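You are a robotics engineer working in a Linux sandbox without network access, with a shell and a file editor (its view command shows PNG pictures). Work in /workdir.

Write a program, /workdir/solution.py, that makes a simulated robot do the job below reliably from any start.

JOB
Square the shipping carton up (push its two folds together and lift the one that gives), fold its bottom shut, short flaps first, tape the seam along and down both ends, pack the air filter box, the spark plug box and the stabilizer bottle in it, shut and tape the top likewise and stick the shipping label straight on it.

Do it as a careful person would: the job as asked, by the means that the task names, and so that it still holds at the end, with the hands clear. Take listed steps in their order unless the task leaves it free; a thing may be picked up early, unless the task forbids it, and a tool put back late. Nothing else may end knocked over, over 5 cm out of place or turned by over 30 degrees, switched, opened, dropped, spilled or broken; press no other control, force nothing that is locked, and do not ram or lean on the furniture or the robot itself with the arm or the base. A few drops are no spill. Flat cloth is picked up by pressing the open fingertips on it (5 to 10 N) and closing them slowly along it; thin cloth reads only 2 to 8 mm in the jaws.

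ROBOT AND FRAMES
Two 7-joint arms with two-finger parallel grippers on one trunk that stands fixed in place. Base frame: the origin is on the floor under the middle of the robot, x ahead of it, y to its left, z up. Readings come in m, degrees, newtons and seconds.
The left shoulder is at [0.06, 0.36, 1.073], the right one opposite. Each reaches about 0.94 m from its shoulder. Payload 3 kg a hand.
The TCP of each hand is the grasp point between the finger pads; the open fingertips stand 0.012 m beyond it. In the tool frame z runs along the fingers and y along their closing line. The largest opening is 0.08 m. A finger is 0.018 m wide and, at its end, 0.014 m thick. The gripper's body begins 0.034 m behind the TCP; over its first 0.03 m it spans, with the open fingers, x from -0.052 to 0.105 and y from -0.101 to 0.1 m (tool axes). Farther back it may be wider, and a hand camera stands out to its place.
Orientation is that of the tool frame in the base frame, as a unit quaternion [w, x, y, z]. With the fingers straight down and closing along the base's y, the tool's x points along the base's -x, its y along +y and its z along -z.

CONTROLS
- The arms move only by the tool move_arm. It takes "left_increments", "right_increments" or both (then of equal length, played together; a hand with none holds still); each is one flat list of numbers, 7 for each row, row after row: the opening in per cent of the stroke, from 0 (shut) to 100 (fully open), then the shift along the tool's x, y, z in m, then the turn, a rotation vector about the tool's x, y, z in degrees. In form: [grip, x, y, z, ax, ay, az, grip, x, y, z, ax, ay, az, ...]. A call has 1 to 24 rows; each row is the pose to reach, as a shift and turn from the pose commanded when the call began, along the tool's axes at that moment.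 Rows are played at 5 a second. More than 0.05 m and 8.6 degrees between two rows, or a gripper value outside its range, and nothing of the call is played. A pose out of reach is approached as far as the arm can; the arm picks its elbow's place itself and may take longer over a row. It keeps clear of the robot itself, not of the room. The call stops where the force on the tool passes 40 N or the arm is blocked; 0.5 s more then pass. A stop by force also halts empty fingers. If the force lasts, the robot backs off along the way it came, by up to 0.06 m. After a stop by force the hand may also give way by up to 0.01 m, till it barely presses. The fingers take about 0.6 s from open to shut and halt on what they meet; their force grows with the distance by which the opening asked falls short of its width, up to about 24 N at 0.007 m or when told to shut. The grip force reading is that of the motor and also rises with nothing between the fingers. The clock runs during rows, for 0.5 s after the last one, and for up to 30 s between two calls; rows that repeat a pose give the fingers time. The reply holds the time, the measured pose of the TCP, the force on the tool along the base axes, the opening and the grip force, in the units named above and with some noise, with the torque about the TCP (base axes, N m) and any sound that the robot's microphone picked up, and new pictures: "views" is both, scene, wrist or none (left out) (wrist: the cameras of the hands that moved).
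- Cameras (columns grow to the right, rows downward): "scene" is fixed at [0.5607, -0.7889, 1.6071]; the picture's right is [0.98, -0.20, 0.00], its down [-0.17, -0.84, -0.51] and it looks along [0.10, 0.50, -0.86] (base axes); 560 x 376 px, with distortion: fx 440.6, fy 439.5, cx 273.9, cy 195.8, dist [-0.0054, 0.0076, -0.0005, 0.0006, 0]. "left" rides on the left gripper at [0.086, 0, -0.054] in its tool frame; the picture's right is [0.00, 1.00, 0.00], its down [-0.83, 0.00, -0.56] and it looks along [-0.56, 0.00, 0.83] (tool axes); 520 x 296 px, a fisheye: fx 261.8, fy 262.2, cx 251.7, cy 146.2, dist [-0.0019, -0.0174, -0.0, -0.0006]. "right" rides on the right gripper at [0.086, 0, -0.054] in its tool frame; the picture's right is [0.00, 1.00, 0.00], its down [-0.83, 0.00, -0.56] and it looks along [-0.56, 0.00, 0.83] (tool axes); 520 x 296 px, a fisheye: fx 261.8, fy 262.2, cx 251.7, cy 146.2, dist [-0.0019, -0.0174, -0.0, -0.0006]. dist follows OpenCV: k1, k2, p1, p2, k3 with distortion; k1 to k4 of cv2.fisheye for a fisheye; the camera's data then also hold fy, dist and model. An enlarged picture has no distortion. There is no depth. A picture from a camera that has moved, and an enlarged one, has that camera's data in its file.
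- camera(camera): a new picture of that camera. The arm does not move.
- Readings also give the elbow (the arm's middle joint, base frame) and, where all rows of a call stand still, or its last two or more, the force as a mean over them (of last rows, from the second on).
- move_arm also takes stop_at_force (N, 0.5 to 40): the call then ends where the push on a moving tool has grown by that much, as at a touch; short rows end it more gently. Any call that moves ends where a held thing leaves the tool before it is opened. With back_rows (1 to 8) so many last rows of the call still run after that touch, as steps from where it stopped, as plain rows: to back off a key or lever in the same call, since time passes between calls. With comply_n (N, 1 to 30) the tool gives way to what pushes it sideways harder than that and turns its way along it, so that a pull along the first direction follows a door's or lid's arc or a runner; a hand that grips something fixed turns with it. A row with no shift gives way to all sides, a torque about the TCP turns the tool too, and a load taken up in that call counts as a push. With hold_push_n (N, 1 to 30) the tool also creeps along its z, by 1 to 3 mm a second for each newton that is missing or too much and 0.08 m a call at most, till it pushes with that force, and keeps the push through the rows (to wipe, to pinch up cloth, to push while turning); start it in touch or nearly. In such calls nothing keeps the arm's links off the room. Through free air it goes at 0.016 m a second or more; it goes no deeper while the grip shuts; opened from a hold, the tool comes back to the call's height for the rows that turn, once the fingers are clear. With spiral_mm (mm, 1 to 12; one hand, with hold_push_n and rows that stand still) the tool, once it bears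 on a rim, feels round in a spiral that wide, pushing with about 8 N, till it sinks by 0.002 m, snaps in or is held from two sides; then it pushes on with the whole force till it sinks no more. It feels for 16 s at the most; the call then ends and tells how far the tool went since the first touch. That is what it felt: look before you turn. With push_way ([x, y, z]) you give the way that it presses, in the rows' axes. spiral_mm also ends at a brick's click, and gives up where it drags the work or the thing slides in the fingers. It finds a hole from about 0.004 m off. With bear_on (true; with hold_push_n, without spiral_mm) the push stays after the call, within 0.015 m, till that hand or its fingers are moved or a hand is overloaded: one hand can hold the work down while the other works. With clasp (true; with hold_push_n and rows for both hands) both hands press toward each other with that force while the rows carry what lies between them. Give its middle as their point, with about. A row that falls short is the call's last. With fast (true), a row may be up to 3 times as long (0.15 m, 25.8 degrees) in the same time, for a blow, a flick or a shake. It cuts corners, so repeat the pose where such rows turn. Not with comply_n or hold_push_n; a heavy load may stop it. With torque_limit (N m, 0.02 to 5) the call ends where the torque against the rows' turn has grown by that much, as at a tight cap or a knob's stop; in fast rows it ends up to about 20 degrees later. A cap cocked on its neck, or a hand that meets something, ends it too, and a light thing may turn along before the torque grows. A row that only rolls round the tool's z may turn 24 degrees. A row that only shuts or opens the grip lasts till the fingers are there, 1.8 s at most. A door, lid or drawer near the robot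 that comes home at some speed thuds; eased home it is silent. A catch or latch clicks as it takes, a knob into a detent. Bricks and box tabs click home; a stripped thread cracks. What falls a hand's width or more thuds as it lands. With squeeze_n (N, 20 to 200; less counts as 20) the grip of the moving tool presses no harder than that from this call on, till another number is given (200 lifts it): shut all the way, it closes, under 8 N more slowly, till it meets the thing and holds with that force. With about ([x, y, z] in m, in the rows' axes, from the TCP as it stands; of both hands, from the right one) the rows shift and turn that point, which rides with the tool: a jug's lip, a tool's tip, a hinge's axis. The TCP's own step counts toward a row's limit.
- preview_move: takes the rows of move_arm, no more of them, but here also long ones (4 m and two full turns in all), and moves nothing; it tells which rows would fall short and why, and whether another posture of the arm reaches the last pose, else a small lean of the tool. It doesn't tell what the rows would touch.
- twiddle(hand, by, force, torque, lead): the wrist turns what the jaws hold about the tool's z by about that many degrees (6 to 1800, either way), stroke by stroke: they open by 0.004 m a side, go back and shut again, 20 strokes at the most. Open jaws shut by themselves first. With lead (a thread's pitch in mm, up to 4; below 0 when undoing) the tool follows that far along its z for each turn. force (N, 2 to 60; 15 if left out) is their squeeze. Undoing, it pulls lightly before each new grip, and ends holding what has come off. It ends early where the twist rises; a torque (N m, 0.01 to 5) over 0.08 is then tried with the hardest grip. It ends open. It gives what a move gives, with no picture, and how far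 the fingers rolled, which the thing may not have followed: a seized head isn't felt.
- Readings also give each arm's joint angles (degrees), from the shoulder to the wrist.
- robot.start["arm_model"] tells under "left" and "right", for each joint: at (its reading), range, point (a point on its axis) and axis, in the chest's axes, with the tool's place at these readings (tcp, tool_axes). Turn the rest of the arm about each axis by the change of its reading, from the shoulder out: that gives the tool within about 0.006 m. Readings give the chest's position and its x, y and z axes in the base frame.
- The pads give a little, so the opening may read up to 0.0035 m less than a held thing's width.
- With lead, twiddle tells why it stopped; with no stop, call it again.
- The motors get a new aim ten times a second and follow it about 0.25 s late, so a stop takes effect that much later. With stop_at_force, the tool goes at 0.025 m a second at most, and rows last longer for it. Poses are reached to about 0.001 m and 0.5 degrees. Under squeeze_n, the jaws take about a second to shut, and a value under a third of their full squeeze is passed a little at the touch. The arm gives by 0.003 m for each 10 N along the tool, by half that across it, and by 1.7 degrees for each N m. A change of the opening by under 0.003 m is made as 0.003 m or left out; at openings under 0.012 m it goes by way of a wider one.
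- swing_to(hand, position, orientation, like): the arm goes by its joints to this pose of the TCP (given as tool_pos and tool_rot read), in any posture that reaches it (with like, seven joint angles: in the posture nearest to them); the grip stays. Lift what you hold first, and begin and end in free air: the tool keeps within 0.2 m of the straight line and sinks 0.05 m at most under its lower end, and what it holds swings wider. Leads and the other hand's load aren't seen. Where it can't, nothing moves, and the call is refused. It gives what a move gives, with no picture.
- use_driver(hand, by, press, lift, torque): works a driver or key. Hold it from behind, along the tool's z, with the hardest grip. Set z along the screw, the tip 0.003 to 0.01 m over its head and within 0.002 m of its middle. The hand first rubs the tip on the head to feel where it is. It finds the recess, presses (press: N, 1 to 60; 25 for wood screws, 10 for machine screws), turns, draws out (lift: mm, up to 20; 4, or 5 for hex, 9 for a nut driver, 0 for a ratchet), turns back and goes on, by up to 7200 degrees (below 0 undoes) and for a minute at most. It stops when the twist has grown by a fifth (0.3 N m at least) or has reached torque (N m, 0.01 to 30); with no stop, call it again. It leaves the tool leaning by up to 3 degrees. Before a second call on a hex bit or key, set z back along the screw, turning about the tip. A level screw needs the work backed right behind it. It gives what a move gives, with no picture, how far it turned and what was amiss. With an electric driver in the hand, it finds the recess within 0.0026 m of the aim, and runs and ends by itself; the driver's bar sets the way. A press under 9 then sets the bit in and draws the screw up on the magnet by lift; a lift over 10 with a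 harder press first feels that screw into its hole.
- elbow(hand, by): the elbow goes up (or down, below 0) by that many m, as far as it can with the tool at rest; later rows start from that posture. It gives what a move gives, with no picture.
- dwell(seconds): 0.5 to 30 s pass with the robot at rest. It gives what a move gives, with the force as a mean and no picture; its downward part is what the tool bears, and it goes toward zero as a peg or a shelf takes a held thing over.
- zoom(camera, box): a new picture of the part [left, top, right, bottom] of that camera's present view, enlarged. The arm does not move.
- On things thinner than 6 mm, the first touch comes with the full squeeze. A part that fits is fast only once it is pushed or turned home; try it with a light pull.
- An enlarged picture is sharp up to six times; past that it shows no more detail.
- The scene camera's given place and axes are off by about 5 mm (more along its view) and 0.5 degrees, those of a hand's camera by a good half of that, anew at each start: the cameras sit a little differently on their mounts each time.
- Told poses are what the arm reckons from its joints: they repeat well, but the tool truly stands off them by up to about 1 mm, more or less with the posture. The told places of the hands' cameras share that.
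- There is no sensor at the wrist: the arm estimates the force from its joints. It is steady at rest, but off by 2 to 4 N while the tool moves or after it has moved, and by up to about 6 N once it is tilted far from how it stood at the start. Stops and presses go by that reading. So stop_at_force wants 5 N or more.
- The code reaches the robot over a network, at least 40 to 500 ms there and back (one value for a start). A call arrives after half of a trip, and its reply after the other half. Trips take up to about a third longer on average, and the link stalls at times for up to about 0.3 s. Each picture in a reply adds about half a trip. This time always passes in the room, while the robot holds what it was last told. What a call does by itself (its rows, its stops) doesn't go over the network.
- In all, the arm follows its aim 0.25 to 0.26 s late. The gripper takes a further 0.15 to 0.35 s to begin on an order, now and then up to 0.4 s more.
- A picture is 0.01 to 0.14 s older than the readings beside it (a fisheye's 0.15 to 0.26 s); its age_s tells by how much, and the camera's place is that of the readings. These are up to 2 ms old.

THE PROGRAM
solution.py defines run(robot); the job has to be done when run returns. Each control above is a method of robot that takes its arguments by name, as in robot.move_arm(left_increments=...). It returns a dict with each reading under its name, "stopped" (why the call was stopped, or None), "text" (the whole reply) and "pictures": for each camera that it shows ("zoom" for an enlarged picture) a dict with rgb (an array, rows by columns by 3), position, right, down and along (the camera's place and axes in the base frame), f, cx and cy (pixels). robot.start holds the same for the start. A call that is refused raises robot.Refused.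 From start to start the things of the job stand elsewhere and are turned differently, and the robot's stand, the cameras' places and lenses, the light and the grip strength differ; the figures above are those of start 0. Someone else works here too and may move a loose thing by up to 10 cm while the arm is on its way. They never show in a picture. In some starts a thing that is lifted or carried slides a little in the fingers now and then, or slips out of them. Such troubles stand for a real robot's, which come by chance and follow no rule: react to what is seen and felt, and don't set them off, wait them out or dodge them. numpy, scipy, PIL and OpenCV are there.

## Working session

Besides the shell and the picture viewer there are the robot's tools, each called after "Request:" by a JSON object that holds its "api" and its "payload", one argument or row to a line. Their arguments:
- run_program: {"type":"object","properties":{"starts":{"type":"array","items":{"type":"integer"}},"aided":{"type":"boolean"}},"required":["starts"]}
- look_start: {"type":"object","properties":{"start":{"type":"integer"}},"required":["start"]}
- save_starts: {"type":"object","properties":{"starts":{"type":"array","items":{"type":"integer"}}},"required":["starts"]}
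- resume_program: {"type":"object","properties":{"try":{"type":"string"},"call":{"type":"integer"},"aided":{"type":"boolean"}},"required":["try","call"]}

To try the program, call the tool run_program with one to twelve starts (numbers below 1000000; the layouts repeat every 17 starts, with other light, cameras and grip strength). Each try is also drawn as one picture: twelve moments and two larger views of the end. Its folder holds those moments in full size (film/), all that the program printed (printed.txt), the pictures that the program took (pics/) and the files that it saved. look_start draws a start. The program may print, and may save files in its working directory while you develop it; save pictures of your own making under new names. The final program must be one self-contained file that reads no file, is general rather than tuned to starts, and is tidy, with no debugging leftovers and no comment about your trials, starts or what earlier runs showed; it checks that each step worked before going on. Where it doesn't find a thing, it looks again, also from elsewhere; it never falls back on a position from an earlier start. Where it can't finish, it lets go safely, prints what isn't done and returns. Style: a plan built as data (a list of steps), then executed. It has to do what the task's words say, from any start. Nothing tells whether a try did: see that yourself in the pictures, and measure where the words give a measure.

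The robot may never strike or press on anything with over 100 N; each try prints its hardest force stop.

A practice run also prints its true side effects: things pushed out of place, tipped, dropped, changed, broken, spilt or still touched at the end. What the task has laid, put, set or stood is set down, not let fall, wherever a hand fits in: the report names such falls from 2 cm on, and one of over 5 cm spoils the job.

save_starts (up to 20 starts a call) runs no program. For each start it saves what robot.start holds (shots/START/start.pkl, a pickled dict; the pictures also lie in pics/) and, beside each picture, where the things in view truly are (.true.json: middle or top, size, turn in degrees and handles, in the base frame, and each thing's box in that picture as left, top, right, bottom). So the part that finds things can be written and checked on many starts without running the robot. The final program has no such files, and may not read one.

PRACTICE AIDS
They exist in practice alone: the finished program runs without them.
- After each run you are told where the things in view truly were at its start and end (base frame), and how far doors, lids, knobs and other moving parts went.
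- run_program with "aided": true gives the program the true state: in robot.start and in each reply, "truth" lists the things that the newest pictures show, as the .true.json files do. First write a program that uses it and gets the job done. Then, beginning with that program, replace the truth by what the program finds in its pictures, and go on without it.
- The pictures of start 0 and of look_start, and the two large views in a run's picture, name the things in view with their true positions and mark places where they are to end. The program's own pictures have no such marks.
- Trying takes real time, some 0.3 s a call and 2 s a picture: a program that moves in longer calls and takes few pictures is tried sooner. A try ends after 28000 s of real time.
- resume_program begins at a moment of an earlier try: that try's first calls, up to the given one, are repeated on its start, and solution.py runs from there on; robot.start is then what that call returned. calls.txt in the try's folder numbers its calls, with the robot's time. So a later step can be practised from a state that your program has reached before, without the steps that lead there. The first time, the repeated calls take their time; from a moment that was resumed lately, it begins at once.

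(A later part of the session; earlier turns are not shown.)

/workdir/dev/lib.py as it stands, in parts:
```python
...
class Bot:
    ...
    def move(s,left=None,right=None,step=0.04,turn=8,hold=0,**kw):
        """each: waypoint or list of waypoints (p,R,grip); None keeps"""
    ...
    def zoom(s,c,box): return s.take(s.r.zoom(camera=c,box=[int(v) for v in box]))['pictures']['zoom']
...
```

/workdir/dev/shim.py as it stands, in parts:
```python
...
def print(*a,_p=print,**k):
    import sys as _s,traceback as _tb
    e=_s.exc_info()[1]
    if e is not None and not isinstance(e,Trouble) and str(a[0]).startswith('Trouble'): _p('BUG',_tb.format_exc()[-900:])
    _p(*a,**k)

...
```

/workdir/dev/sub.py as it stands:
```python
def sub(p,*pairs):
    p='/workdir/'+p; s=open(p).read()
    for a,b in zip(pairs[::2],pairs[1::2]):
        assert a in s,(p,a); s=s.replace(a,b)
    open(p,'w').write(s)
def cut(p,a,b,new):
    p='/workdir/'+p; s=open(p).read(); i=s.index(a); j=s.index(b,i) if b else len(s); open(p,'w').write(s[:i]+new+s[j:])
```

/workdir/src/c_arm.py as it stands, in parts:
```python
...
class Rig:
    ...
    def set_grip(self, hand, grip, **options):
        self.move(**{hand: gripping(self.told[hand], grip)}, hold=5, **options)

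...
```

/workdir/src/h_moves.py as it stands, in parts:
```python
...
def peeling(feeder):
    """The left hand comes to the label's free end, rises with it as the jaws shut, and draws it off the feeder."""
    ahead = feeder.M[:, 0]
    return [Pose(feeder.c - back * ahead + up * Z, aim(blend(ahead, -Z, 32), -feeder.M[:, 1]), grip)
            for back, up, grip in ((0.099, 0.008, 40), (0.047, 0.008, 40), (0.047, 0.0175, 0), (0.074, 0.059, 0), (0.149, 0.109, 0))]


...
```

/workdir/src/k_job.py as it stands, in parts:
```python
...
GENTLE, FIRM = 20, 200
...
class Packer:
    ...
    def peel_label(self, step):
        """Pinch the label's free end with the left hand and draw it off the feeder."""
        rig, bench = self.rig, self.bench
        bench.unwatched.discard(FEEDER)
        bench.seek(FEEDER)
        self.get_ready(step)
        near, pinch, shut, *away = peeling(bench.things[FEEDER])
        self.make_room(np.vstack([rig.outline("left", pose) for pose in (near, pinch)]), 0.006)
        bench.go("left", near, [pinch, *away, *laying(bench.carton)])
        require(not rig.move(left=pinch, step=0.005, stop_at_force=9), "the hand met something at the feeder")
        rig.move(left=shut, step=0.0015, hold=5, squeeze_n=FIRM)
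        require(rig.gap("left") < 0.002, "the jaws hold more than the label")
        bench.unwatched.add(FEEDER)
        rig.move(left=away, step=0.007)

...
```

```bash
cd /workdir && grep -n "^def interpolate" -A10 src/*.py | cut -c1-200; grep -n "^def between" -A6 src/*.py | cut -c1-200; sed -n 96,125p src/c_arm.py; cat build.py; sed -n '/^def labelling/,/^def /p' src/h_moves.py; grep -h "label" runs/*/printed.txt | grep Trouble | cut -c1-200
```

```text
src/c_arm.py:151:def interpolate(a, b, rows):
src/c_arm.py-152-    turn = to_vector(a.R.T @ b.R)
src/c_arm.py-153-    return [Pose(a.p + (b.p - a.p) * f, a.R @ from_vector(turn * f), b.grip)
src/c_arm.py-154-            for f in np.arange(1, rows + 1) / rows]
src/c_arm.py-155-
src/c_arm.py-156-
src/c_arm.py-157-def densify(path, step=0.04, turn=10):
src/c_arm.py-158-    dense = list(path[:1])
src/c_arm.py-159-    for a, b in zip(path, path[1:]):
src/c_arm.py-160-        dense += interpolate(a, b, between(a, b, step, turn))
src/c_arm.py-161-    return dense
src/c_arm.py:145:def between(a, b, step, turn):
src/c_arm.py-146-    """How many rows it takes from one pose to the next."""
src/c_arm.py-147-    rows = max(np.linalg.norm(b.p - a.p) / step, angle_between(a.R, b.R) / turn)
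src/c_arm.py-148-    return max(1, int(np.ceil(rows - 1e-3)))
src/c_arm.py-149-
src/c_arm.py-150-
src/c_arm.py-151-def interpolate(a, b, rows):
        points += [(x, y, z) for x in xs for y in ys
                   if k in (0, layers - 1) or x in (x0, x1) or y in (y0, y1)]
    return np.array(points)


NOTHING = np.zeros((0, 3))
CAMERA = np.array([0.086, 0, -0.054])
FINGERTIP = np.array([0.009, 0, 0.0123])
FINGER = np.vstack([
    slab((-.009, .009, 0, .014, .0123), (-.009, .009, 0, .014, -.006), 0.01),
    slab((-.009, .009, .008, .014, -.006), (-.0105, .0105, .012, .026, -.024), 0.01),
    slab((-.0105, .0105, .012, .026, -.03), (-.0105, .0105, .012, .026, -.034), 0.02)])
HOUSING = np.vstack([
    slab((-.016, .016, -.096, .096, -.034), (-.021, .021, -.102, .102, -.05), 0.017),
    slab((-.021, .021, -.102, .102, -.062), (-.027, .027, -.1, .1, -.12), 0.02),
    slab((-.052, -.028, -.022, .022, -.042), (-.052, -.028, -.022, .022, -.085), 0.02),
    slab((-.013, .013, -.013, .013, .013), (-.013, .013, -.013, .013, -.013), 0.015)
    @ rot(Y, -34).T + [.093, 0, -.065],
    np.linspace([.03, 0, -.092], [.08, 0, -.07], 5),
    [0.047 * heading(a) - h * Z for a in range(0, 360, 30) for h in (.125, .145, .17)]])


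def half_gap(grip):
    return grip * 0.0004


def grip_for(gap):
    return float(np.clip(gap / 0.0008, 0, 100))


import sys,glob
# build.py [dev files...] : concatenates src/*.py (and dev snippets) into solution.py
txt=''.join(open(f).read() for f in sorted(glob.glob('/workdir/src/[a-z]_*.py')))
for f in sys.argv[1:]: txt+='\n\n'+open(f).read()
open('/workdir/solution.py','w').write(txt); compile(txt,'solution.py','exec'); print(txt.count('\n'),'lines')
def labelling(carton, _):
    """The left hand lays the label; the right one holds its far end down while the left finger comes off the glue."""
    def holding(along, height, lean):
        return edge_at(label_place(carton) + along * carton.a + height * Z, aim(-blend(Z, carton.a, lean), carton.a), 30)

    path, waiting, over = laying(carton), holding(0.08, 0.09, 10), holding(0.04, 0.012, 26)
    loose = gripping(shifted(path[-1], 0.003 * blend(Z, carton.a, 46)), 10)
    return [Stroke(path[:1], [waiting]), Stroke(path, step=0.005, turn=3),
            Stroke(right=[over], step=0.012), Stroke(right=[holding(0.04, -0.005, 26)], step=0.004),
            Stroke([loose], hold=5), Stroke([shifted(loose, -0.06 * blend(carton.a, -Z, 20))], step=0.003),
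            Stroke(right=[over, waiting])]
Trouble with 'stick the label on': the right arm finds no way to [ 0.86 -0.42  1.01]
Trouble with 'stick the label on': the right arm finds no way to [ 0.86 -0.42  1.01]
Trouble with 'stick the label on': the right arm finds no way to [ 0.86 -0.42  1.01]
Trouble with 'stick the label on': the right arm finds no way to [ 0.86 -0.42  1.01]
Trouble with 'stick the label on': the right arm finds no way to [ 0.86 -0.42  1.01]
Trouble with 'lay the label on the top': the left arm stopped short (stopped in row 2 (left hand): the force on the tool passed its limit at 56 N (the readings are from after the stop); the commanded 
Trouble with 'lay the label on the top': the left arm stopped short (stopped in row 1 (left hand): the force on the tool passed its limit at 47 N (the readings are from after the stop); the commanded 
Trouble with 'lay the label on the top': there is no room for the left hand at [ 0.69 -0.09  0.82]
Trouble with 'lay the label on the top': there is no room for the left hand at [ 0.69 -0.09  0.82]
Trouble with 'lay the label on the top': there is no room for the left hand at [ 0.69 -0.09  0.82]
Trouble with 'lay the label on the top': there is no room for the left hand at [ 0.69 -0.09  0.82]
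Trouble with 'lay the label on the top': there is no room for the left hand at [ 0.69 -0.09  0.82]
Trouble with 'lay the label on the top': the left arm cannot change its posture
Trouble with 'lay the label on the top': the left arm cannot change its posture
Trouble with 'lay the label on the top': the left arm cannot change its posture
Trouble with 'lay the label on the top': the left arm cannot change its posture
Trouble with 'lay the label on the top': the left arm cannot change its posture
Trouble with 'lay the label on the top': the left arm stopped short (stopped in row 4 (left hand): the force on the tool passed its limit at 40 N (the readings are from after the stop); the commanded 
Trouble with 'press the label down': the right arm stopped short (stopped in row 23 (right hand): the force on the tool passed its limit at 40 N (the readings are from after the stop); the commanded p
Trouble with 'lay the label on the top': the label is not on the carton
Trouble with 'lay the label on the top': the label feeder is not to be seen
Trouble with 'lay the label on the top': the label feeder is not to be seen
Trouble with 'lay the label on the top': the label feeder is not to be seen
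Trouble with 'lay the label on the top': the label feeder is not to be seen
Trouble with 'lay the label on the top': the left arm stopped short (stopped in row 4 (left hand): the force on the tool passed its limit at 40 N (the readings are from after the stop); the commanded 
Trouble with 'lay the label on the top': the left arm stopped short (stopped in row 4 (left hand): the force on the tool passed its limit at 40 N (the readings are from after the stop); the commanded 
Trouble with 'lay the label on the top': the left arm stopped short (stopped in row 4 (left hand): the force on the tool passed its limit at 40 N (the readings are from after the stop); the commanded 
```

```bash
cd /workdir && cat > solution.py <<'E'
import numpy as np
from scipy.spatial.transform import Rotation
from PIL import Image
def run(robot):
    r=robot.start; w,x,y,z=r['left_tool_rot']; R=Rotation.from_quat([x,y,z,w]).as_matrix(); up=R.T@[0,0,1]
    def say(t,r): print(t,r['clock'],r['left_tool_pos'],r['left_ft_force'],r['left_ft_torque'],r['left_finger_gap'],r['left_grasp_force'],r.get('stopped'))
    say('start',r); print(R.round(2))
    def rows(g,zs): return [float(v) for h in zs for v in (g,*(h*up),0,0,0)]
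    robot.camera(camera='left')
    say('up2',robot.move_arm(left_increments=rows(40,[.002]*3),views='none'))
    r=robot.move_arm(left_increments=rows(0,[0]*7),squeeze_n=200,views='wrist'); say('shut',r); print(r['text'])
    robot.zoom(camera='scene',box=[200,80,340,200])
    for i in range(8): say('rise',robot.move_arm(left_increments=rows(0,[.001]*3),views='none'))
    robot.camera(camera='left')
E
```

```text
(no output)
```

Request:
{"api": "resume_program", "payload": {
  "try": "109_start83",
  "call": 431
}}

```text
start 83: the program ran to its end; ended at 1087 s after 13 calls; force stops 0; side effects: none; picture: runs/110_start83/film.png
truly, at the start (base frame, m): shipping carton middle [0.678, -0.276, 0.742], turned -83.0 degrees; air filter box middle [0.661, -0.083, 0.756], turned 178.0 degrees; shipping carton inside top [0.633, -0.282, 0.818], turned -83.0 degrees; spark plug box middle [0.756, 0.087, 0.753], turned 1.0 degrees; stabilizer bottle middle [0.617, -0.006, 0.779], turned 87.0 degrees; shipping label middle [0.792, -0.081, 0.815], turned -84.0 degrees; label feeder middle [0.817, -0.079, 0.777], turned -84.0 degrees; shipping carton front bottom flap middle [0.589, -0.287, 0.742], turned to 0.0 degrees (shut 90.0, open 0.0); shipping carton left bottom flap middle [0.589, -0.252, 0.748], turned to 0.0 degrees (shut 90.0, open 0.0); shipping carton back bottom flap middle [0.608, -0.436, 0.751], turned to 0.0 degrees (shut 90.0, open 0.0); shipping carton right bottom flap middle [0.616, -0.47, 0.744], turned to -0.0 degrees (shut 90.0, open 0.0); shipping carton left wall middle [0.673, -0.241, 0.748], turned to 2.0 degrees (shut 90.0, open 0.0); shipping carton back wall middle [0.696, -0.425, 0.751], turned to 178.0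 degrees (shut 90.0, open 0.0); shipping carton right wall middle [0.7, -0.46, 0.744], turned to 2.0 degrees (shut 90.0, open 0.0)
truly, at the end (base frame, m): shipping carton middle [0.638, -0.233, 0.792], turned 1.0 degrees; shipping label middle [0.792, -0.081, 0.815], turned -84.0 degrees; label feeder middle [0.817, -0.079, 0.777], turned -84.0 degrees; shipping carton front top flap middle [0.638, -0.271, 0.843], turned to 90.3 degrees (shut 90.0, open 0.0); shipping carton right top flap middle [0.713, -0.309, 0.839], turned to 90.0 degrees (shut 90.0, open 0.0); shipping carton right wall middle [0.751, -0.309, 0.792], turned to 89.7 degrees (shut 90.0, open 0.0); shipping carton left top flap middle [0.565, -0.311, 0.839], turned to 90.0 degrees (shut 90.0, open 0.0); shipping carton back top flap middle [0.64, -0.348, 0.843], turned to 90.3 degrees (shut 90.0, open 0.0); shipping carton left wall middle [0.527, -0.311, 0.792], turned to 89.7 degrees (shut 90.0, open 0.0); red tape gun middle [0.765, -0.629, 0.769], turned 20.0 degrees; shipping carton back wall middle [0.64, -0.387, 0.792], turned to 90.3 degrees (shut 90.0, open 0.0); carton leaflet middle [1.069, -0.298, 0.873], turned -91.0 degrees
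truly, parts that move: shipping carton front bottom flap turns from 90 (shut) to 0 (open) degrees: 0 at the start, -2.1 to 90.3 on the way, 90 at the end; shipping carton left bottom flap turns from 90 (shut) to 0 (open) degrees: 0 at the start, 0 to 140.6 on the way, 89.7 at the end; shipping carton back bottom flap turns from 90 (shut) to 0 (open) degrees: 0 at the start, -1.3 to 90.3 on the way, 90 at the end; shipping carton right bottom flap turns from 90 (shut) to 0 (open) degrees: -0 at the start, -0 to 142.8 on the way, 89.7 at the end; shipping carton left wall turns from 90 (shut) to 0 (open) degrees: 2 at the start, 2 to 135 on the way, 89.7 at the end; shipping carton back wall turns from 90 (shut) to 0 (open) degrees: 178 at the start, 45 to 178 on the way, 90.3 at the end; shipping carton right wall turns from 90 (shut) to 0 (open) degrees: 2 at the start, 2 to 135 on the way, 89.7 at the end; shipping carton left top flap turns from 90 (shut) to 0 (open) degrees: 0 at the start, -83.4 to 141 on the way, 90 at the end
start 1073.0 [0.6942, -0.0898, 0.8238] [2.6, 0.0, 0.1] [-0.16, 0.41, 0.26] 0.0319 0.1 None
[[ 0.11 -0.52  0.85]
 [-0.99 -0.06  0.09]
 [ 0.   -0.85 -0.53]]
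up2 1074.4 [0.6942, -0.0897, 0.8249] [2.8, 0.1, -0.1] [-0.16, 0.44, 0.18] 0.0319 0.0 None
shut 1076.8 [0.6943, -0.0897, 0.8258] [3.1, -0.2, -0.4] [-0.17, 0.42, 0.13] 0.0 29.9 None
clock: 1076.8
left_tool_pos: [0.6943, -0.0897, 0.8258]
left_tool_rot: [-0.362, 0.651, -0.582, 0.325]
left_ft_force: [3.1, -0.2, -0.4]
left_mean force: [3.07, -0.24, -0.36]
left_ft_torque: [-0.17, 0.42, 0.13]
left_finger_gap: 0.0
left_grasp_force: 29.9
left_joint angles: [48.2, 52.5, -11.7, 85.0, -89.7, 32.1, -142.5]
left_elbow: [0.2722, 0.1479, 1.2009]
right_tool_pos: [0.6371, -0.6381, 1.0289]
right_tool_rot: [0.017, -0.036, 0.999, 0.0]
right_ft_force: [-0.5, 0.4, -1.2]
right_mean force: [-0.44, 0.33, -1.27]
right_ft_torque: [-0.09, -0.15, -0.04]
right_finger_gap: 0.0801
right_grasp_force: 0.0
right_joint angles: [-28.8, 17.1, 3.1, 102.4, 0.0, 58.8, -29.9]
right_elbow: [0.2129, -0.4393, 1.3511]
left joints allow a turn about the tool's z of: [60.0, -260.0]
chest position: [-0.0001, 0.0002, 1.073]
chest axes: [[1.0, 0.0, 0.0], [0.0, 1.0, 0.0], [0.0, 0.0, 1.0]]
rise 1078.3 [0.6942, -0.0897, 0.8258] [3.1, -0.3, -0.5] [-0.17, 0.41, 0.14] 0.0 30.6 None
rise 1079.5 [0.6937, -0.0905, 0.8274] [3.1, -0.2, -0.3] [-0.11, 0.46, 0.1] 0.0 30.4 None
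rise 1080.7 [0.6938, -0.0905, 0.8284] [3.3, 0.2, -0.3] [-0.17, 0.48, 0.07] 0.0 30.1 None
rise 1081.9 [0.694, -0.0905, 0.8292] [3.1, 0.2, -0.4] [-0.16, 0.49, 0.04] 0.0 30.5 None
rise 1083.2 [0.6939, -0.0905, 0.8303] [3.2, 0.5, -0.3] [-0.2, 0.48, 0.01] 0.0 30.2 None
rise 1084.4 [0.694, -0.0904, 0.8312] [3.4, 0.6, -0.8] [-0.19, 0.47, -0.04] 0.0 30.0 None
rise 1085.6 [0.6938, -0.0904, 0.8322] [3.3, 0.6, -0.8] [-0.19, 0.44, -0.03] 0.0 30.7 None
rise 1086.8 [0.694, -0.0903, 0.8332] [3.2, 0.6, -1.0] [-0.14, 0.39, -0.02] 0.0 30.8 None
```

```bash
cd /workdir && cp bak/solution_109.py solution.py; ls runs/110_start83/pics; python3 - <<'E'
import cv2,numpy as np,glob
f=sorted(glob.glob('runs/110_start83/pics/*.png'))[-4:]
ims=[cv2.resize(cv2.imread(x),(700,400)) for x in f]
cv2.imwrite('v/a.png',np.vstack([np.hstack(ims[:2]),np.hstack(ims[2:])]))
E
```

```text
485_left.json
485_left.png
487_left.json
487_left.png
488_zoom.json
488_zoom.png
497_left.json
497_left.png
```

View /workdir/v/a.png

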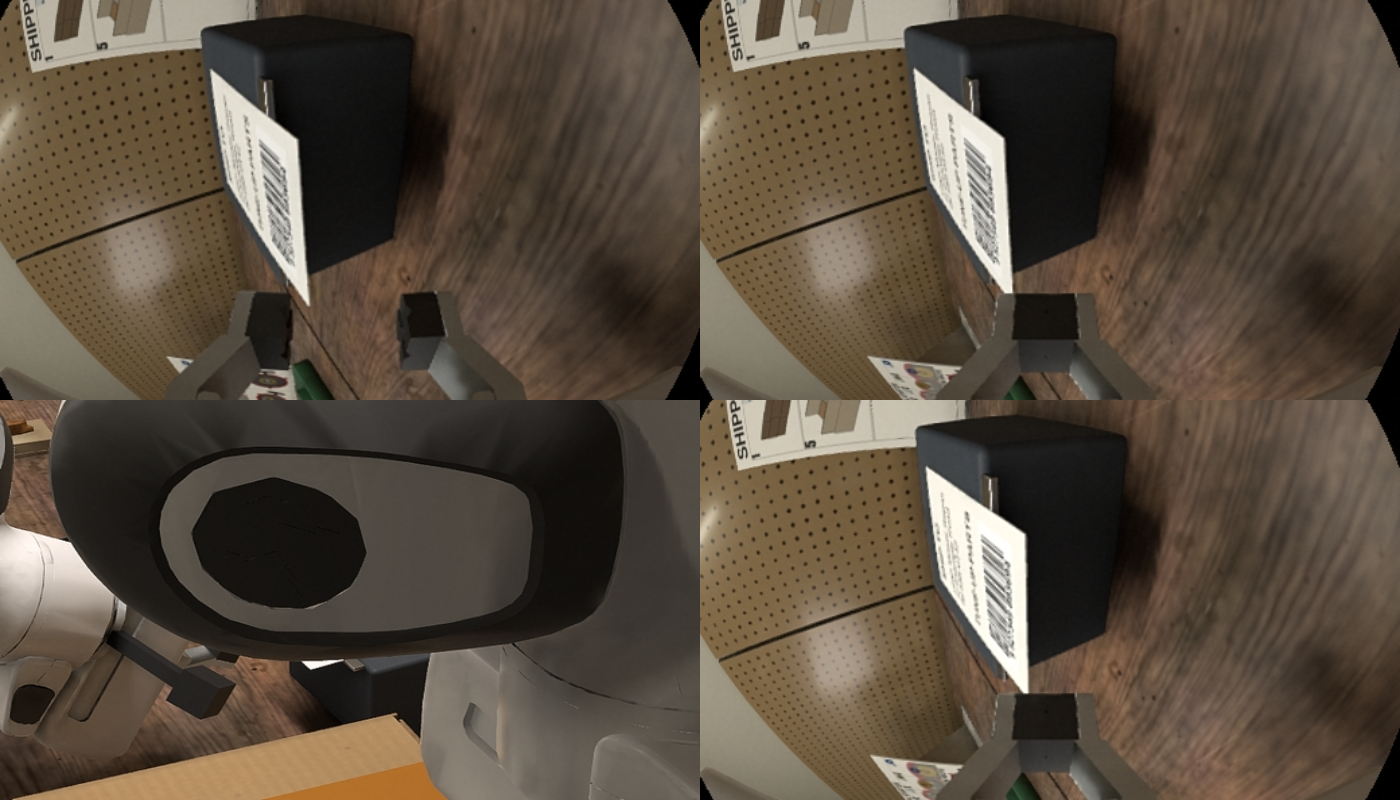

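```bash
cd /workdir && cat > /tmp/lab.py <<'E'
import numpy as np
from scipy.spatial.transform import Rotation
def run(robot):
    r=robot.start; w,x,y,z=r['left_tool_rot']; R=Rotation.from_quat([x,y,z,w]).as_matrix(); up=R.T@[0,0,1]
    a=R[:,2]*[1,1,0]; ah=R.T@a/np.linalg.norm(a)
    def say(t,r): print(t,r['clock'],r['left_tool_pos'],r['left_ft_force'],r['left_ft_torque'],r['left_finger_gap'],r['left_grasp_force'],r.get('stopped'))
    def rows(g,zs,d=up): return [float(v) for h in zs for v in (g,*(h*d),0,0,0)]
    say('in',robot.move_arm(left_increments=rows(40,[*np.linspace(.005,.052,11),.052,.052],ah),views='wrist',stop_at_force=9))
    body(robot,say,rows,up,ah)
E
cat /tmp/lab.py - > solution.py <<'E'
def body(robot,say,rows,up,ah):
    say('up2',robot.move_arm(left_increments=rows(40,[.002]*4),views='none'))
    say('shut',robot.move_arm(left_increments=rows(0,[0]*7),squeeze_n=200,views='wrist'))
    for i in range(8): say('rise',robot.move_arm(left_increments=rows(0,[.001]*4),views='wrist' if i in (3,7) else 'none'))
E
```

```text
(no output)
```

Request:
{"api": "resume_program", "payload": {
  "try": "109_start83",
  "call": 431
}}

```text
start 83: the program ran to its end; ended at 1092 s after 11 calls; force stops 0; side effects: pk label is still touched; picture: runs/111_start83/film.png
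truly, at the start (base frame, m): shipping carton middle [0.678, -0.276, 0.742], turned -83.0 degrees; air filter box middle [0.661, -0.083, 0.756], turned 178.0 degrees; shipping carton inside top [0.633, -0.282, 0.818], turned -83.0 degrees; spark plug box middle [0.756, 0.087, 0.753], turned 1.0 degrees; stabilizer bottle middle [0.617, -0.006, 0.779], turned 87.0 degrees; shipping label middle [0.792, -0.081, 0.815], turned -84.0 degrees; label feeder middle [0.817, -0.079, 0.777], turned -84.0 degrees; shipping carton front bottom flap middle [0.589, -0.287, 0.742], turned to 0.0 degrees (shut 90.0, open 0.0); shipping carton left bottom flap middle [0.589, -0.252, 0.748], turned to 0.0 degrees (shut 90.0, open 0.0); shipping carton back bottom flap middle [0.608, -0.436, 0.751], turned to 0.0 degrees (shut 90.0, open 0.0); shipping carton right bottom flap middle [0.616, -0.47, 0.744], turned to -0.0 degrees (shut 90.0, open 0.0); shipping carton left wall middle [0.673, -0.241, 0.748], turned to 2.0 degrees (shut 90.0, open 0.0); shipping carton back wall middle [0.696, -0.425, 0.751], turned to 178.0 degrees (shut 90.0, open 0.0); shipping carton right wall middle [0.7, -0.46, 0.744], turned to 2.0 degrees (shut 90.0, open 0.0)
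truly, at the end (base frame, m): shipping carton middle [0.638, -0.233, 0.792], turned 1.0 degrees; shipping label middle [0.792, -0.081, 0.826], turned -84.0 degrees; label feeder middle [0.817, -0.079, 0.777], turned -84.0 degrees; shipping carton front top flap middle [0.638, -0.271, 0.843], turned to 90.3 degrees (shut 90.0, open 0.0); shipping carton right top flap middle [0.713, -0.309, 0.839], turned to 90.0 degrees (shut 90.0, open 0.0); shipping carton back top flap middle [0.64, -0.348, 0.843], turned to 90.3 degrees (shut 90.0, open 0.0); shipping carton left top flap middle [0.565, -0.311, 0.839], turned to 90.0 degrees (shut 90.0, open 0.0); red tape gun middle [0.765, -0.629, 0.769], turned 20.0 degrees; shipping carton left wall middle [0.527, -0.311, 0.792], turned to 89.7 degrees (shut 90.0, open 0.0); shipping carton back wall middle [0.64, -0.387, 0.792], turned to 90.3 degrees (shut 90.0, open 0.0); carton leaflet middle [1.069, -0.298, 0.873], turned -91.0 degrees
truly, parts that move: shipping carton front bottom flap turns from 90 (shut) to 0 (open) degrees: 0 at the start, 0 to 0 on the way, 0 at the end; shipping carton left bottom flap turns from 90 (shut) to 0 (open) degrees: 0 at the start, 0 to 0 on the way, 0 at the end; shipping carton back bottom flap turns from 90 (shut) to 0 (open) degrees: 0 at the start, 0 to 0 on the way, 0 at the end; shipping carton right bottom flap turns from 90 (shut) to 0 (open) degrees: -0 at the start, -0 to -0 on the way, -0 at the end; shipping carton left wall turns from 90 (shut) to 0 (open) degrees: 2 at the start, 2 to 89.7 on the way, 89.7 at the end; shipping carton back wall turns from 90 (shut) to 0 (open) degrees: 178 at the start, 90.3 to 178 on the way, 90.3 at the end; shipping carton right wall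 turns from 90 (shut) to 0 (open) degrees: 2 at the start, 2 to 89.7 on the way, 89.7 at the end; shipping carton front top flap turns from 90 (shut) to 0 (open) degrees: 90.3 at the start, 90.3 to 90.3 on the way, 90.3 at the end
in 1076.2 [0.7457, -0.0847, 0.8235] [3.4, 0.3, -0.7] [-0.25, 0.32, 0.14] 0.0319 0.0 None
up2 1077.7 [0.7456, -0.0847, 0.8254] [3.1, 0.8, -0.5] [-0.25, 0.26, 0.05] 0.0319 0.1 None
shut 1080.1 [0.7474, -0.0847, 0.8303] [5.9, 1.0, 7.2] [-0.09, 0.2, 0.23] 0.0003 39.3 None
rise 1081.6 [0.7473, -0.0847, 0.8303] [7.4, 0.4, 5.4] [-0.14, 0.25, 0.19] 0.0003 38.2 None
rise 1083.0 [0.7469, -0.0847, 0.8305] [7.6, 0.0, 3.9] [-0.15, 0.28, 0.18] 0.0003 39.3 None
rise 1084.4 [0.7465, -0.0849, 0.8306] [5.0, 0.2, 3.1] [-0.16, 0.35, 0.19] 0.0003 38.6 None
rise 1085.8 [0.7461, -0.0843, 0.8307] [5.4, -0.4, 2.8] [-0.13, 0.33, 0.17] 0.0003 38.5 None
rise 1087.3 [0.7462, -0.0843, 0.8308] [4.7, -0.2, 0.8] [-0.15, 0.38, 0.19] 0.0003 39.0 None
rise 1088.8 [0.7462, -0.0844, 0.8315] [4.2, 0.0, -0.3] [-0.15, 0.41, 0.16] 0.0003 39.2 None
rise 1090.3 [0.7464, -0.0843, 0.8329] [4.3, 0.2, -0.4] [-0.14, 0.43, 0.02] 0.0003 38.9 None
rise 1091.9 [0.7464, -0.0843, 0.8329] [4.5, 0.3, -0.4] [-0.14, 0.43, 0.03] 0.0003 38.3 None
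```

```bash
cd /workdir && cp bak/solution_109.py solution.py; cat > dev/four.py <<'E'
import cv2,numpy as np,glob,sys
run=sorted(glob.glob('/workdir/runs/*'))[-1]
f=sorted(glob.glob(run+'/pics/*.png'))[-4:]
ims=[cv2.resize(cv2.imread(x)[100:,130:390],None,fx=1.5,fy=1.5,interpolation=cv2.INTER_CUBIC) for x in f]
cv2.imwrite('/workdir/v/a.png',np.hstack(ims))
E
python3 dev/four.py
```

```text
(no output)
```

View /workdir/v/a.png

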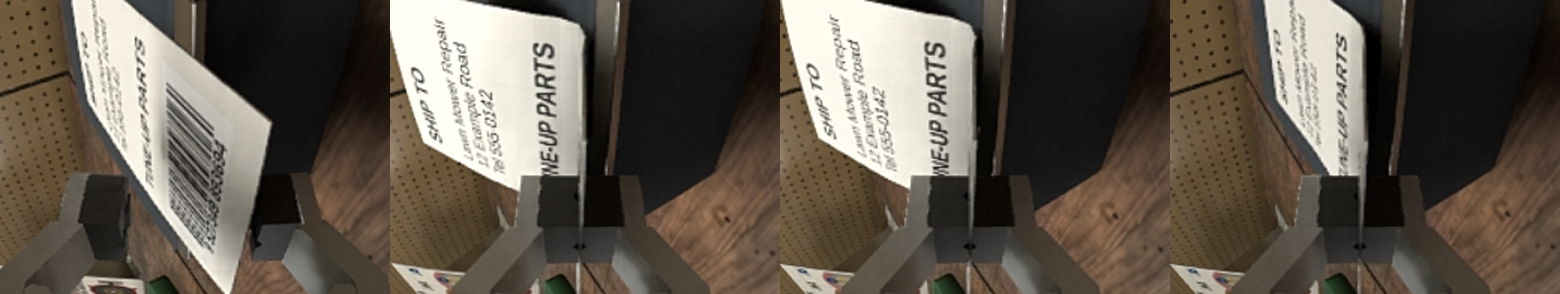

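```bash
cd /workdir && cat /tmp/lab.py - > solution.py <<'E'
def body(robot,say,rows,up,ah):
    say('half',robot.move_arm(left_increments=rows(16,[*np.linspace(.00136,.0095,7),.0095,.0095]),views='wrist'))
    say('shut',robot.move_arm(left_increments=rows(0,[0]*6),squeeze_n=200,views='wrist'))
    d=-.027*ah+.0415*up
    say('away',robot.move_arm(left_increments=rows(0,[*np.linspace(.125,1,8),1],d),views='wrist'))
E
```

```text
(no output)
```

Request:
{"api": "resume_program", "payload": {
  "try": "109_start83",
  "call": 431
}}

```text
start 83: the program ran to its end; ended at 1083 s after 4 calls; force stops 0; side effects: pk label is still touched; picture: runs/112_start83/film.png
truly, at the start (base frame, m): shipping carton middle [0.678, -0.276, 0.742], turned -83.0 degrees; air filter box middle [0.661, -0.083, 0.756], turned 178.0 degrees; shipping carton inside top [0.633, -0.282, 0.818], turned -83.0 degrees; spark plug box middle [0.756, 0.087, 0.753], turned 1.0 degrees; stabilizer bottle middle [0.617, -0.006, 0.779], turned 87.0 degrees; shipping label middle [0.792, -0.081, 0.815], turned -84.0 degrees; label feeder middle [0.817, -0.079, 0.777], turned -84.0 degrees; shipping carton front bottom flap middle [0.589, -0.287, 0.742], turned to 0.0 degrees (shut 90.0, open 0.0); shipping carton left bottom flap middle [0.589, -0.252, 0.748], turned to 0.0 degrees (shut 90.0, open 0.0); shipping carton back bottom flap middle [0.608, -0.436, 0.751], turned to 0.0 degrees (shut 90.0, open 0.0); shipping carton right bottom flap middle [0.616, -0.47, 0.744], turned to -0.0 degrees (shut 90.0, open 0.0); shipping carton left wall middle [0.673, -0.241, 0.748], turned to 2.0 degrees (shut 90.0, open 0.0); shipping carton back wall middle [0.696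, -0.425, 0.751], turned to 178.0 degrees (shut 90.0, open 0.0); shipping carton right wall middle [0.7, -0.46, 0.744], turned to 2.0 degrees (shut 90.0, open 0.0)
truly, at the end (base frame, m): shipping carton middle [0.638, -0.233, 0.792], turned 1.0 degrees; shipping label middle [0.762, -0.085, 0.846], turned -84.0 degrees; label feeder middle [0.817, -0.079, 0.777], turned -84.0 degrees; shipping carton front top flap middle [0.638, -0.271, 0.843], turned to 90.3 degrees (shut 90.0, open 0.0); shipping carton right top flap middle [0.713, -0.309, 0.839], turned to 90.0 degrees (shut 90.0, open 0.0); shipping carton left top flap middle [0.565, -0.311, 0.839], turned to 90.0 degrees (shut 90.0, open 0.0); shipping carton back top flap middle [0.64, -0.348, 0.843], turned to 90.3 degrees (shut 90.0, open 0.0); red tape gun middle [0.765, -0.629, 0.769], turned 20.0 degrees; shipping carton left wall middle [0.527, -0.311, 0.792], turned to 89.7 degrees (shut 90.0, open 0.0); shipping carton back wall middle [0.64, -0.387, 0.792], turned to 90.3 degrees (shut 90.0, open 0.0); carton leaflet middle [1.069, -0.298, 0.873], turned -91.0 degrees
truly, parts that move: shipping carton front bottom flap turns from 90 (shut) to 0 (open) degrees: 0 at the start, 0 to 0 on the way, 0 at the end; shipping carton left bottom flap turns from 90 (shut) to 0 (open) degrees: 0 at the start, 0 to 0 on the way, 0 at the end; shipping carton back bottom flap turns from 90 (shut) to 0 (open) degrees: 0 at the start, 0 to 0 on the way, 0 at the end; shipping carton right bottom flap turns from 90 (shut) to 0 (open) degrees: -0 at the start, -0 to -0 on the way, -0 at the end; shipping carton left wall turns from 90 (shut) to 0 (open) degrees: 2 at the start, 2 to 89.7 on the way, 89.7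 at the end; shipping carton back wall turns from 90 (shut) to 0 (open) degrees: 178 at the start, 90.3 to 178 on the way, 90.3 at the end; shipping carton right wall turns from 90 (shut) to 0 (open) degrees: 2 at the start, 2 to 89.7 on the way, 89.7 at the end; shipping carton front top flap turns from 90 (shut) to 0 (open) degrees: 90.3 at the start, 90.3 to 90.3 on the way, 90.3 at the end
in 1076.2 [0.7457, -0.0847, 0.8235] [3.4, 0.3, -0.7] [-0.25, 0.32, 0.14] 0.0319 0.0 None
half 1078.7 [0.7452, -0.0843, 0.8322] [3.9, 0.4, -0.5] [-0.23, 0.43, 0.01] 0.0129 0.1 None
shut 1080.8 [0.7449, -0.0845, 0.8332] [3.2, -0.3, -0.6] [-0.14, 0.41, 0.02] 0.0003 39.1 None
away 1083.2 [0.7187, -0.0874, 0.8739] [2.8, -0.3, -1.1] [-0.15, 0.39, 0.15] 0.0003 38.2 None
```

```bash
cd /workdir && cp bak/solution_109.py solution.py; python3 dev/four.py; awk '$2>940 && $2<1110' runs/109_start85/calls.txt | tr '\n' ';'
```

```text
381 940.2 s move_arm;382 943.3 s move_arm;383 945.1 s move_arm;384 948.2 s move_arm;385 951.4 s move_arm;386 956.2 s move_arm;387 960.7 s move_arm;388 963.1 s move_arm;389 966.0 s move_arm;390 968.9 s move_arm;391 971.4 s swing_to;392 971.5 s camera;393 971.8 s camera;394 975.9 s move_arm;395 976.0 s camera;396 977.5 s move_arm;397 979.2 s move_arm;398 981.4 s move_arm;399 983.1 s move_arm;400 986.4 s move_arm;401 991.1 s move_arm;402 996.0 s move_arm;403 996.1 s camera;404 998.5 s move_arm;405 1000.1 s move_arm;406 1001.5 s move_arm;407 1002.8 s move_arm;408 1004.2 s move_arm;409 1005.6 s move_arm;410 1007.0 s move_arm;411 1008.3 s move_arm;412 1010.9 s move_arm;413 1013.5 s move_arm;414 1015.0 s move_arm;415 1016.4 s move_arm;416 1017.8 s move_arm;417 1019.1 s move_arm;418 1023.9 s move_arm;419 1029.2 s move_arm;420 1031.4 s move_arm;421 1035.7 s move_arm;422 1040.7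 s move_arm;423 1044.6 s move_arm;424 1046.4 s move_arm;425 1047.7 s move_arm;426 1049.1 s move_arm;427 1050.5 s move_arm;428 1051.8 s move_arm;429 1053.6 s move_arm;430 1056.6 s move_arm;431 1058.5 s move_arm;432 1060.7 s move_arm;433 1062.9 s move_arm;434 1067.8 s move_arm;435 1068.8 s move_arm;436 1069.9 s move_arm;437 1071.5 s move_arm;438 1073.6 s move_arm;439 1075.4 s move_arm;440 1078.2 s move_arm;441 1081.7 s move_arm;442 1084.5 s swing_to;443 1084.5 s camera;444 1084.8 s camera;445 1090.0 s move_arm;446 1090.0 s camera;447 1093.1 s move_arm;448 1093.2 s camera;449 1095.8 s move_arm;450 1098.2 s move_arm;451 1099.8 s move_arm;452 1103.1 s move_arm;453 1103.1 s camera;454 1103.4 s camera;455 1107.2 s move_arm;456 1107.3 s camera;457 1109.0 s move_arm;
```

View /workdir/v/a.png

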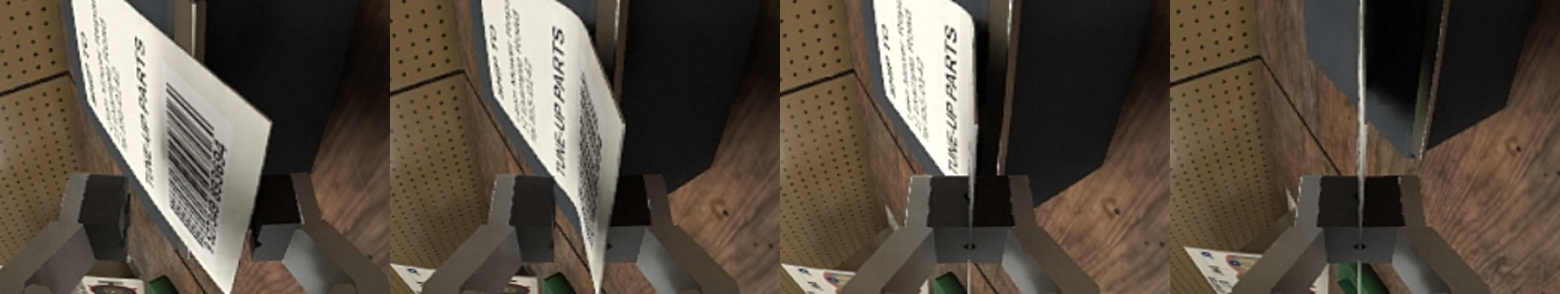

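```bash
cd /workdir && python3 - <<'E'
exec(open('dev/sub.py').read())
sub('src/h_moves.py','''    """The left hand comes to the label's free end, rises with it as the jaws shut, and draws it off the feeder."""''',
'''    """The left hand comes to the label's free end, lifts it in line with the jaws, pinches it and draws it off the feeder."""''',
'''((0.099, 0.008, 40), (0.047, 0.008, 40), (0.047, 0.0175, 0), (0.074, 0.059, 0), (0.149, 0.109, 0))]''',
'''((0.099, 0.008, 40), (0.047, 0.008, 40), (0.047, 0.0175, 16), (0.074, 0.059, 0), (0.149, 0.109, 0))]''')
sub('src/k_job.py','near, pinch, shut, *away = peeling','near, pinch, lifted, *away = peeling',
'''        rig.move(left=shut, step=0.0015, hold=5, squeeze_n=FIRM)
''','''        rig.move(left=lifted, step=0.0015, hold=2)
        rig.set_grip("left", 0, squeeze_n=FIRM)
''')
E
grep -n "^def rolling" -A30 src/h_moves.py; grep -n "^def is_taped" -A22 src/*.py | cut -d- -f3- | cut -c1-190
cat > solution.py <<'E'
import numpy as np
from scipy.spatial.transform import Rotation
def run(robot):
    r=robot.start; w,x,y,z=r['right_tool_rot']; R=Rotation.from_quat([x,y,z,w]).as_matrix(); up=R.T@[0,0,1]; ah=R.T@[-1,0,0]
    def say(t,r): print(t,r['clock'],r['right_tool_pos'],r['right_ft_force'],r['right_finger_gap'],[l for l in r['text'].splitlines() if l.startswith('heard')]); return r
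    def rows(zs,d): return [float(v) for h in zs for v in (0,*(h*d),0,0,0)]
    robot.camera(camera='left')
    f0=say('in',robot.move_arm(right_increments=rows([.0045]+[.009]*4,ah),views='none'))['right_ft_force'][0]; push=0
    for i in range(12):
        r=say('feel',robot.move_arm(right_increments=rows([.003 if push<1.5 else .0015]*4,ah),views='none')); push=r['right_ft_force'][0]-f0
        if push>7 or 'rip' in ''.join(l for l in r['text'].splitlines() if l.startswith('heard')): break
    robot.camera(camera='left'); robot.camera(camera='right')
    say('up',robot.move_arm(right_increments=rows([*np.arange(1,9)*.004,.032],up),views='none'))
    say('up',robot.move_arm(right_increments=rows([*np.arange(1,8)*.0037,.026],up),views='none'))
    robot.camera(camera='left')
E
```

```text
284:def rolling(carton, along, height, tilt):
285-    """The gun's frame with it upright in the lane, its roller so far toward -a and over the top."""
286-    G = frame(blend(-Z, -carton.a, tilt), blend(carton.a, -Z, tilt))
287-    return Pose(carton.c - along * carton.a + (OUTER[2] + 0.002 + height) * Z - G @ ROLLER, G)
288-
289-
290-def pressing(carton, along, tilt, force):
291-    """As rolling, with the roller on the top, allowing for how the arm gives."""
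292-    stiff, soft = blend(-Z, -carton.a, tilt + 11.5), blend(carton.a, -Z, tilt + 11.5)
293-    return shifted(rolling(carton, along, 0.01, tilt), -force * (0.00036 * stiff[2] * stiff + 0.0018 * soft[2] * soft))
294-
295-
296-def taping(carton, _):
297-    """In outline, where the hands go while they tape."""
298-    lane = [(-0.14, 0.03, -10), (-0.14, -0.054, -10), (-0.114, 0.005, -10), (0.1, 0.005, -15), (0.13, 0.005, -45),
299-            (0.125, -0.046, -60), (0.125, -0.046, -38), (0.15, 0.04, -45)]
300-    return straddling(carton) + [Stroke([holding_down(carton, 0)], [compose(rolling(carton, *at), GUN_GRASP) for at in lane])]
301-
302-
303-# Where the hand lets each good go: along and across the carton, how much higher than it took the good
304-# from the table, and its roll and lean in degrees.
305-Slot = namedtuple("Slot", "along across up roll lean")
306-PACKING_LEAN = 16
307-SLOTS = {AIR_FILTER: Slot(-0.036, -0.002, 0.021, -22, 16), SPARK_PLUG: Slot(0.041, -0.004, 0.0245, 23, 17),
308-         BOTTLE: Slot(0.006, -0.004, 0.0045, 0, PACKING_LEAN)}
309-
310-
311-def lowering(carton, slot, taken_at):
312-    """The right hand in the open carton, its camera over the -n wall."""
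313-    p = at_height(carton.c, taken_at + slot.up) + slot.along * carton.a + slot.across * carton.n
314-    return Pose(p, rot(-carton.n, slot.roll) @ aim(-blend(Z, carton.n, slot.lean), -carton.n), 60)
src/g_things.py:210:def is_taped(views, carton):
    """Whether the pictures show the tape's colour all along the seam: less blue in it than in the card beside it."""
    def blueness(view, across):
        line = [carton.c + OUTER[2] * Z + along * carton.a + across * carton.n for along in np.linspace(-0.1, 0.1, 21)]
        r, _, b = view.lookup(cv2.GaussianBlur(view.rgb, (0, 0), 0.8), view.project(np.array(line))).T
        return b / (r + 1)

    return np.any([np.maximum(blueness(view, -0.01), blueness(view, 0.01))
                   < 0.75 * np.median([blueness(view, -0.05), blueness(view, 0.05)]) for view in views], 0).mean() > 0.9
```

Request:
{"api": "resume_program", "payload": {
  "try": "109_start85",
  "call": 404
}}

```text
start 85: the program ran to its end; ended at 1013 s after 13 calls; force stops 0; side effects: pk carton back top is still touched; pk carton front top is still touched; pk gun is still touched; picture: runs/113_start85/film.png
truly, at the start (base frame, m): shipping carton middle [0.63, -0.319, 0.742], turned -74.0 degrees; air filter box middle [0.607, -0.07, 0.756], turned -45.0 degrees; shipping carton inside top [0.587, -0.332, 0.818], turned -74.0 degrees; spark plug box middle [0.814, -0.211, 0.753], turned -126.0 degrees; stabilizer bottle middle [0.684, 0.096, 0.779], turned -14.0 degrees; shipping label middle [0.725, -0.084, 0.815], turned -94.0 degrees; label feeder middle [0.751, -0.086, 0.777], turned -94.0 degrees; shipping carton back bottom flap middle [0.586, -0.488, 0.751], turned to 0.0 degrees (shut 90.0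, open 0.0); shipping carton front bottom flap middle [0.544, -0.344, 0.742], turned to 0.0 degrees (shut 90.0, open 0.0); shipping carton right bottom flap middle [0.6, -0.521, 0.744], turned to -0.0 degrees (shut 90.0, open 0.0); shipping carton left bottom flap middle [0.538, -0.309, 0.748], turned to 0.0 degrees (shut 90.0, open 0.0); shipping carton back wall middle [0.671, -0.463, 0.751], turned to 178.0 degrees (shut 90.0, open 0.0); shipping carton right wall middle [0.681, -0.497, 0.744], turned to 2.0 degrees (shut 90.0, open 0.0); shipping carton left wall middle [0.62, -0.286, 0.748], turned to 2.0 degrees (shut 90.0, open 0.0); shipping carton back top flap middle [0.757, -0.439, 0.751], turned to 0.0 degrees (shut 90.0, open 0.0); shipping carton left top flap middle [0.702, -0.262, 0.748], turned to 0.0 degrees (shut 90.0, open 0.0)
truly, at the end (base frame, m): shipping carton middle [0.637, -0.216, 0.792], turned 0.0 degrees; air filter box middle [0.587, -0.296, 0.763], turned -90.0 degrees; stabilizer bottle middle [0.642, -0.296, 0.783], turned -102.0 degrees; shipping label middle [0.725, -0.084, 0.815], turned -94.0 degrees; shipping carton left top flap middle [0.564, -0.294, 0.839], turned to 90.0 degrees (shut 90.0, open 0.0); red tape gun middle [0.782, -0.294, 0.998], turned -2.0 degrees; shipping carton left wall middle [0.526, -0.294, 0.792], turned to 89.9 degrees (shut 90.0, open 0.0); shipping carton back top flap middle [0.638, -0.332, 0.843], turned to 90.3 degrees (shut 90.0, open 0.0); shipping carton front top flap middle [0.638, -0.254, 0.843], turned to 90.3 degrees (shut 90.0, open 0.0); shipping carton left bottom flap middle [0.564, -0.294, 0.745], turned to 89.7 degrees (shut 90.0, open 0.0); shipping carton back wall middle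 [0.638, -0.37, 0.792], turned to 90.1 degrees (shut 90.0, open 0.0); shipping carton right top flap middle [0.712, -0.292, 0.839], turned to 90.0 degrees (shut 90.0, open 0.0); label feeder middle [0.751, -0.086, 0.777], turned -94.0 degrees; carton leaflet middle [1.083, -0.278, 0.873], turned -83.0 degrees
truly, parts that move: shipping carton back bottom flap turns from 90 (shut) to 0 (open) degrees: 0 at the start, 0 to 90.2 on the way, 90 at the end; shipping carton front bottom flap turns from 90 (shut) to 0 (open) degrees: 0 at the start, 0 to 90.2 on the way, 90 at the end; shipping carton right bottom flap turns from 90 (shut) to 0 (open) degrees: -0 at the start, -0 to 89.9 on the way, 89.7 at the end; shipping carton left bottom flap turns from 90 (shut) to 0 (open) degrees: 0 at the start, 0 to 89.9 on the way, 89.7 at the end; shipping carton back wall turns from 90 (shut) to 0 (open) degrees: 178 at the start, 90.1 to 178 on the way, 90.1 at the end; shipping carton right wall turns from 90 (shut) to 0 (open) degrees: 2 at the start, 2 to 89.9 on the way, 89.9 at the end; shipping carton left wall turns from 90 (shut) to 0 (open) degrees: 2 at the start, 2 to 89.9 on the way, 89.9 at the end; shipping carton back top flap turns from 90 (shut) to 0 (open) degrees: 0 at the start, -48.4 to 90.3 on the way, 90.3 at the end
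in 1000.2 [0.775, -0.298, 0.9762] [1.8, -3.8, -3.3] 0.0219 []
feel 1001.5 [0.7719, -0.298, 0.9766] [2.6, -3.5, -2.8] 0.0219 []
feel 1002.9 [0.7688, -0.2983, 0.9765] [1.5, -2.6, -2.9] 0.0219 []
feel 1004.3 [0.7658, -0.2986, 0.9767] [0.9, -2.5, -2.6] 0.0219 []
feel 1005.7 [0.7631, -0.2983, 0.977] [3.2, -2.2, -2.3] 0.0219 []
feel 1007.0 [0.7611, -0.2987, 0.9775] [4.7, -3.0, -2.9] 0.0219 []
feel 1008.4 [0.7598, -0.2988, 0.9775] [4.7, -2.0, -3.6] 0.0219 ['heard: rip']
up 1010.9 [0.7595, -0.2986, 1.0093] [5.4, -2.6, -3.8] 0.0219 ['heard: rip']
up 1013.1 [0.7579, -0.2981, 1.0347] [2.9, -1.2, -3.7] 0.0219 ['heard: rip']
```

```bash
cd /workdir && cp bak/solution_109.py solution.py; python3 - <<'E'
import cv2,numpy as np,glob
run=sorted(glob.glob('/workdir/runs/*'))[-1]
f=sorted(glob.glob(run+'/pics/*.png'))[-4:]
ims=[cv2.resize(cv2.imread(x),(700,400)) for x in f]
cv2.imwrite('v/a.png',np.vstack([np.hstack(ims[:2]),np.hstack(ims[2:])]))
E
```

```text
(no output)
```

View /workdir/v/a.png

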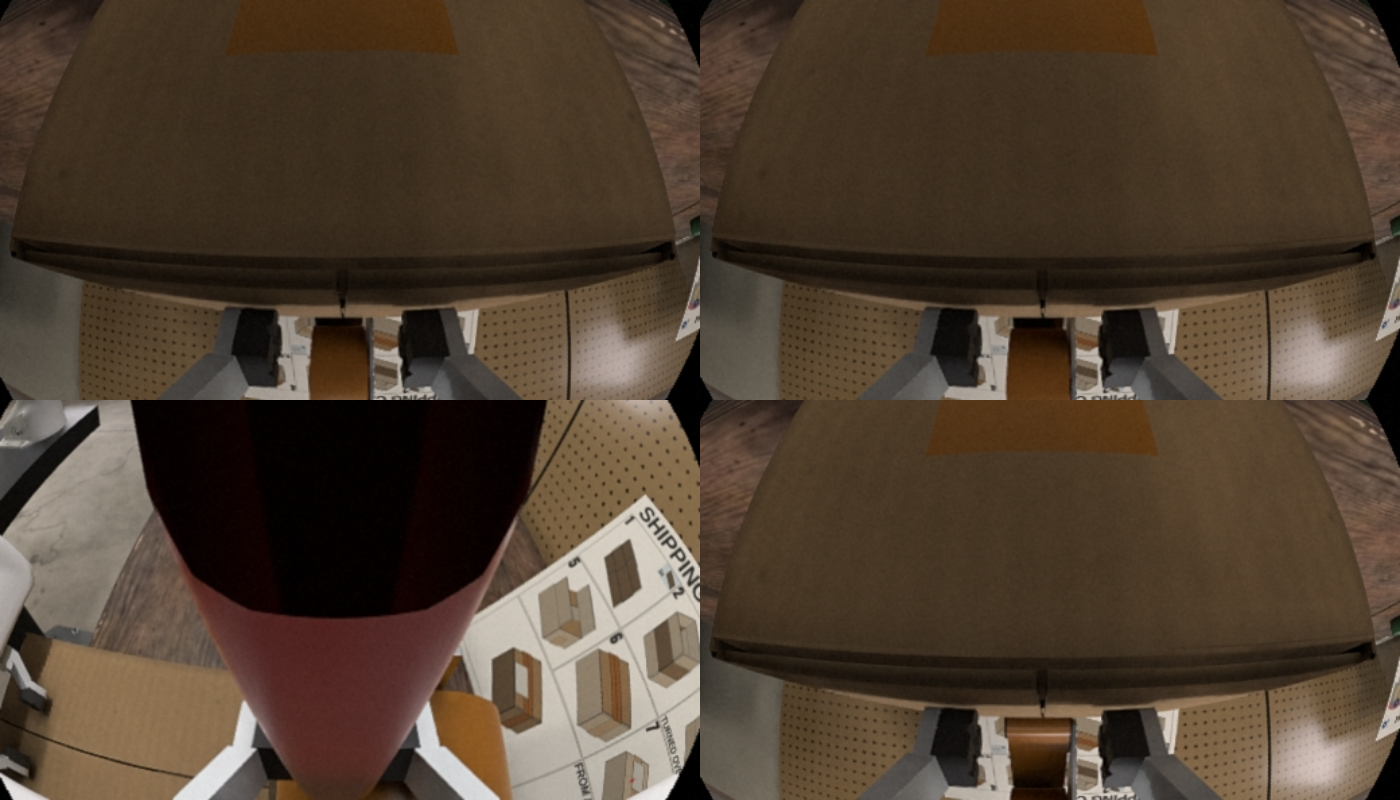

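```bash
cd /workdir && cat > solution.py <<'E'
import numpy as np
from scipy.spatial.transform import Rotation
def run(robot):
    r=robot.start
    print(r['clock'],r['right_tool_pos'],r['right_ft_force'],r['right_finger_gap'],[l for l in r['text'].splitlines() if l.startswith('heard')])
    robot.camera(camera='left'); robot.camera(camera='right'); robot.zoom(camera='scene',box=[150,90,390,250]); robot.camera(camera='scene')
E
```

```text
(no output)
```

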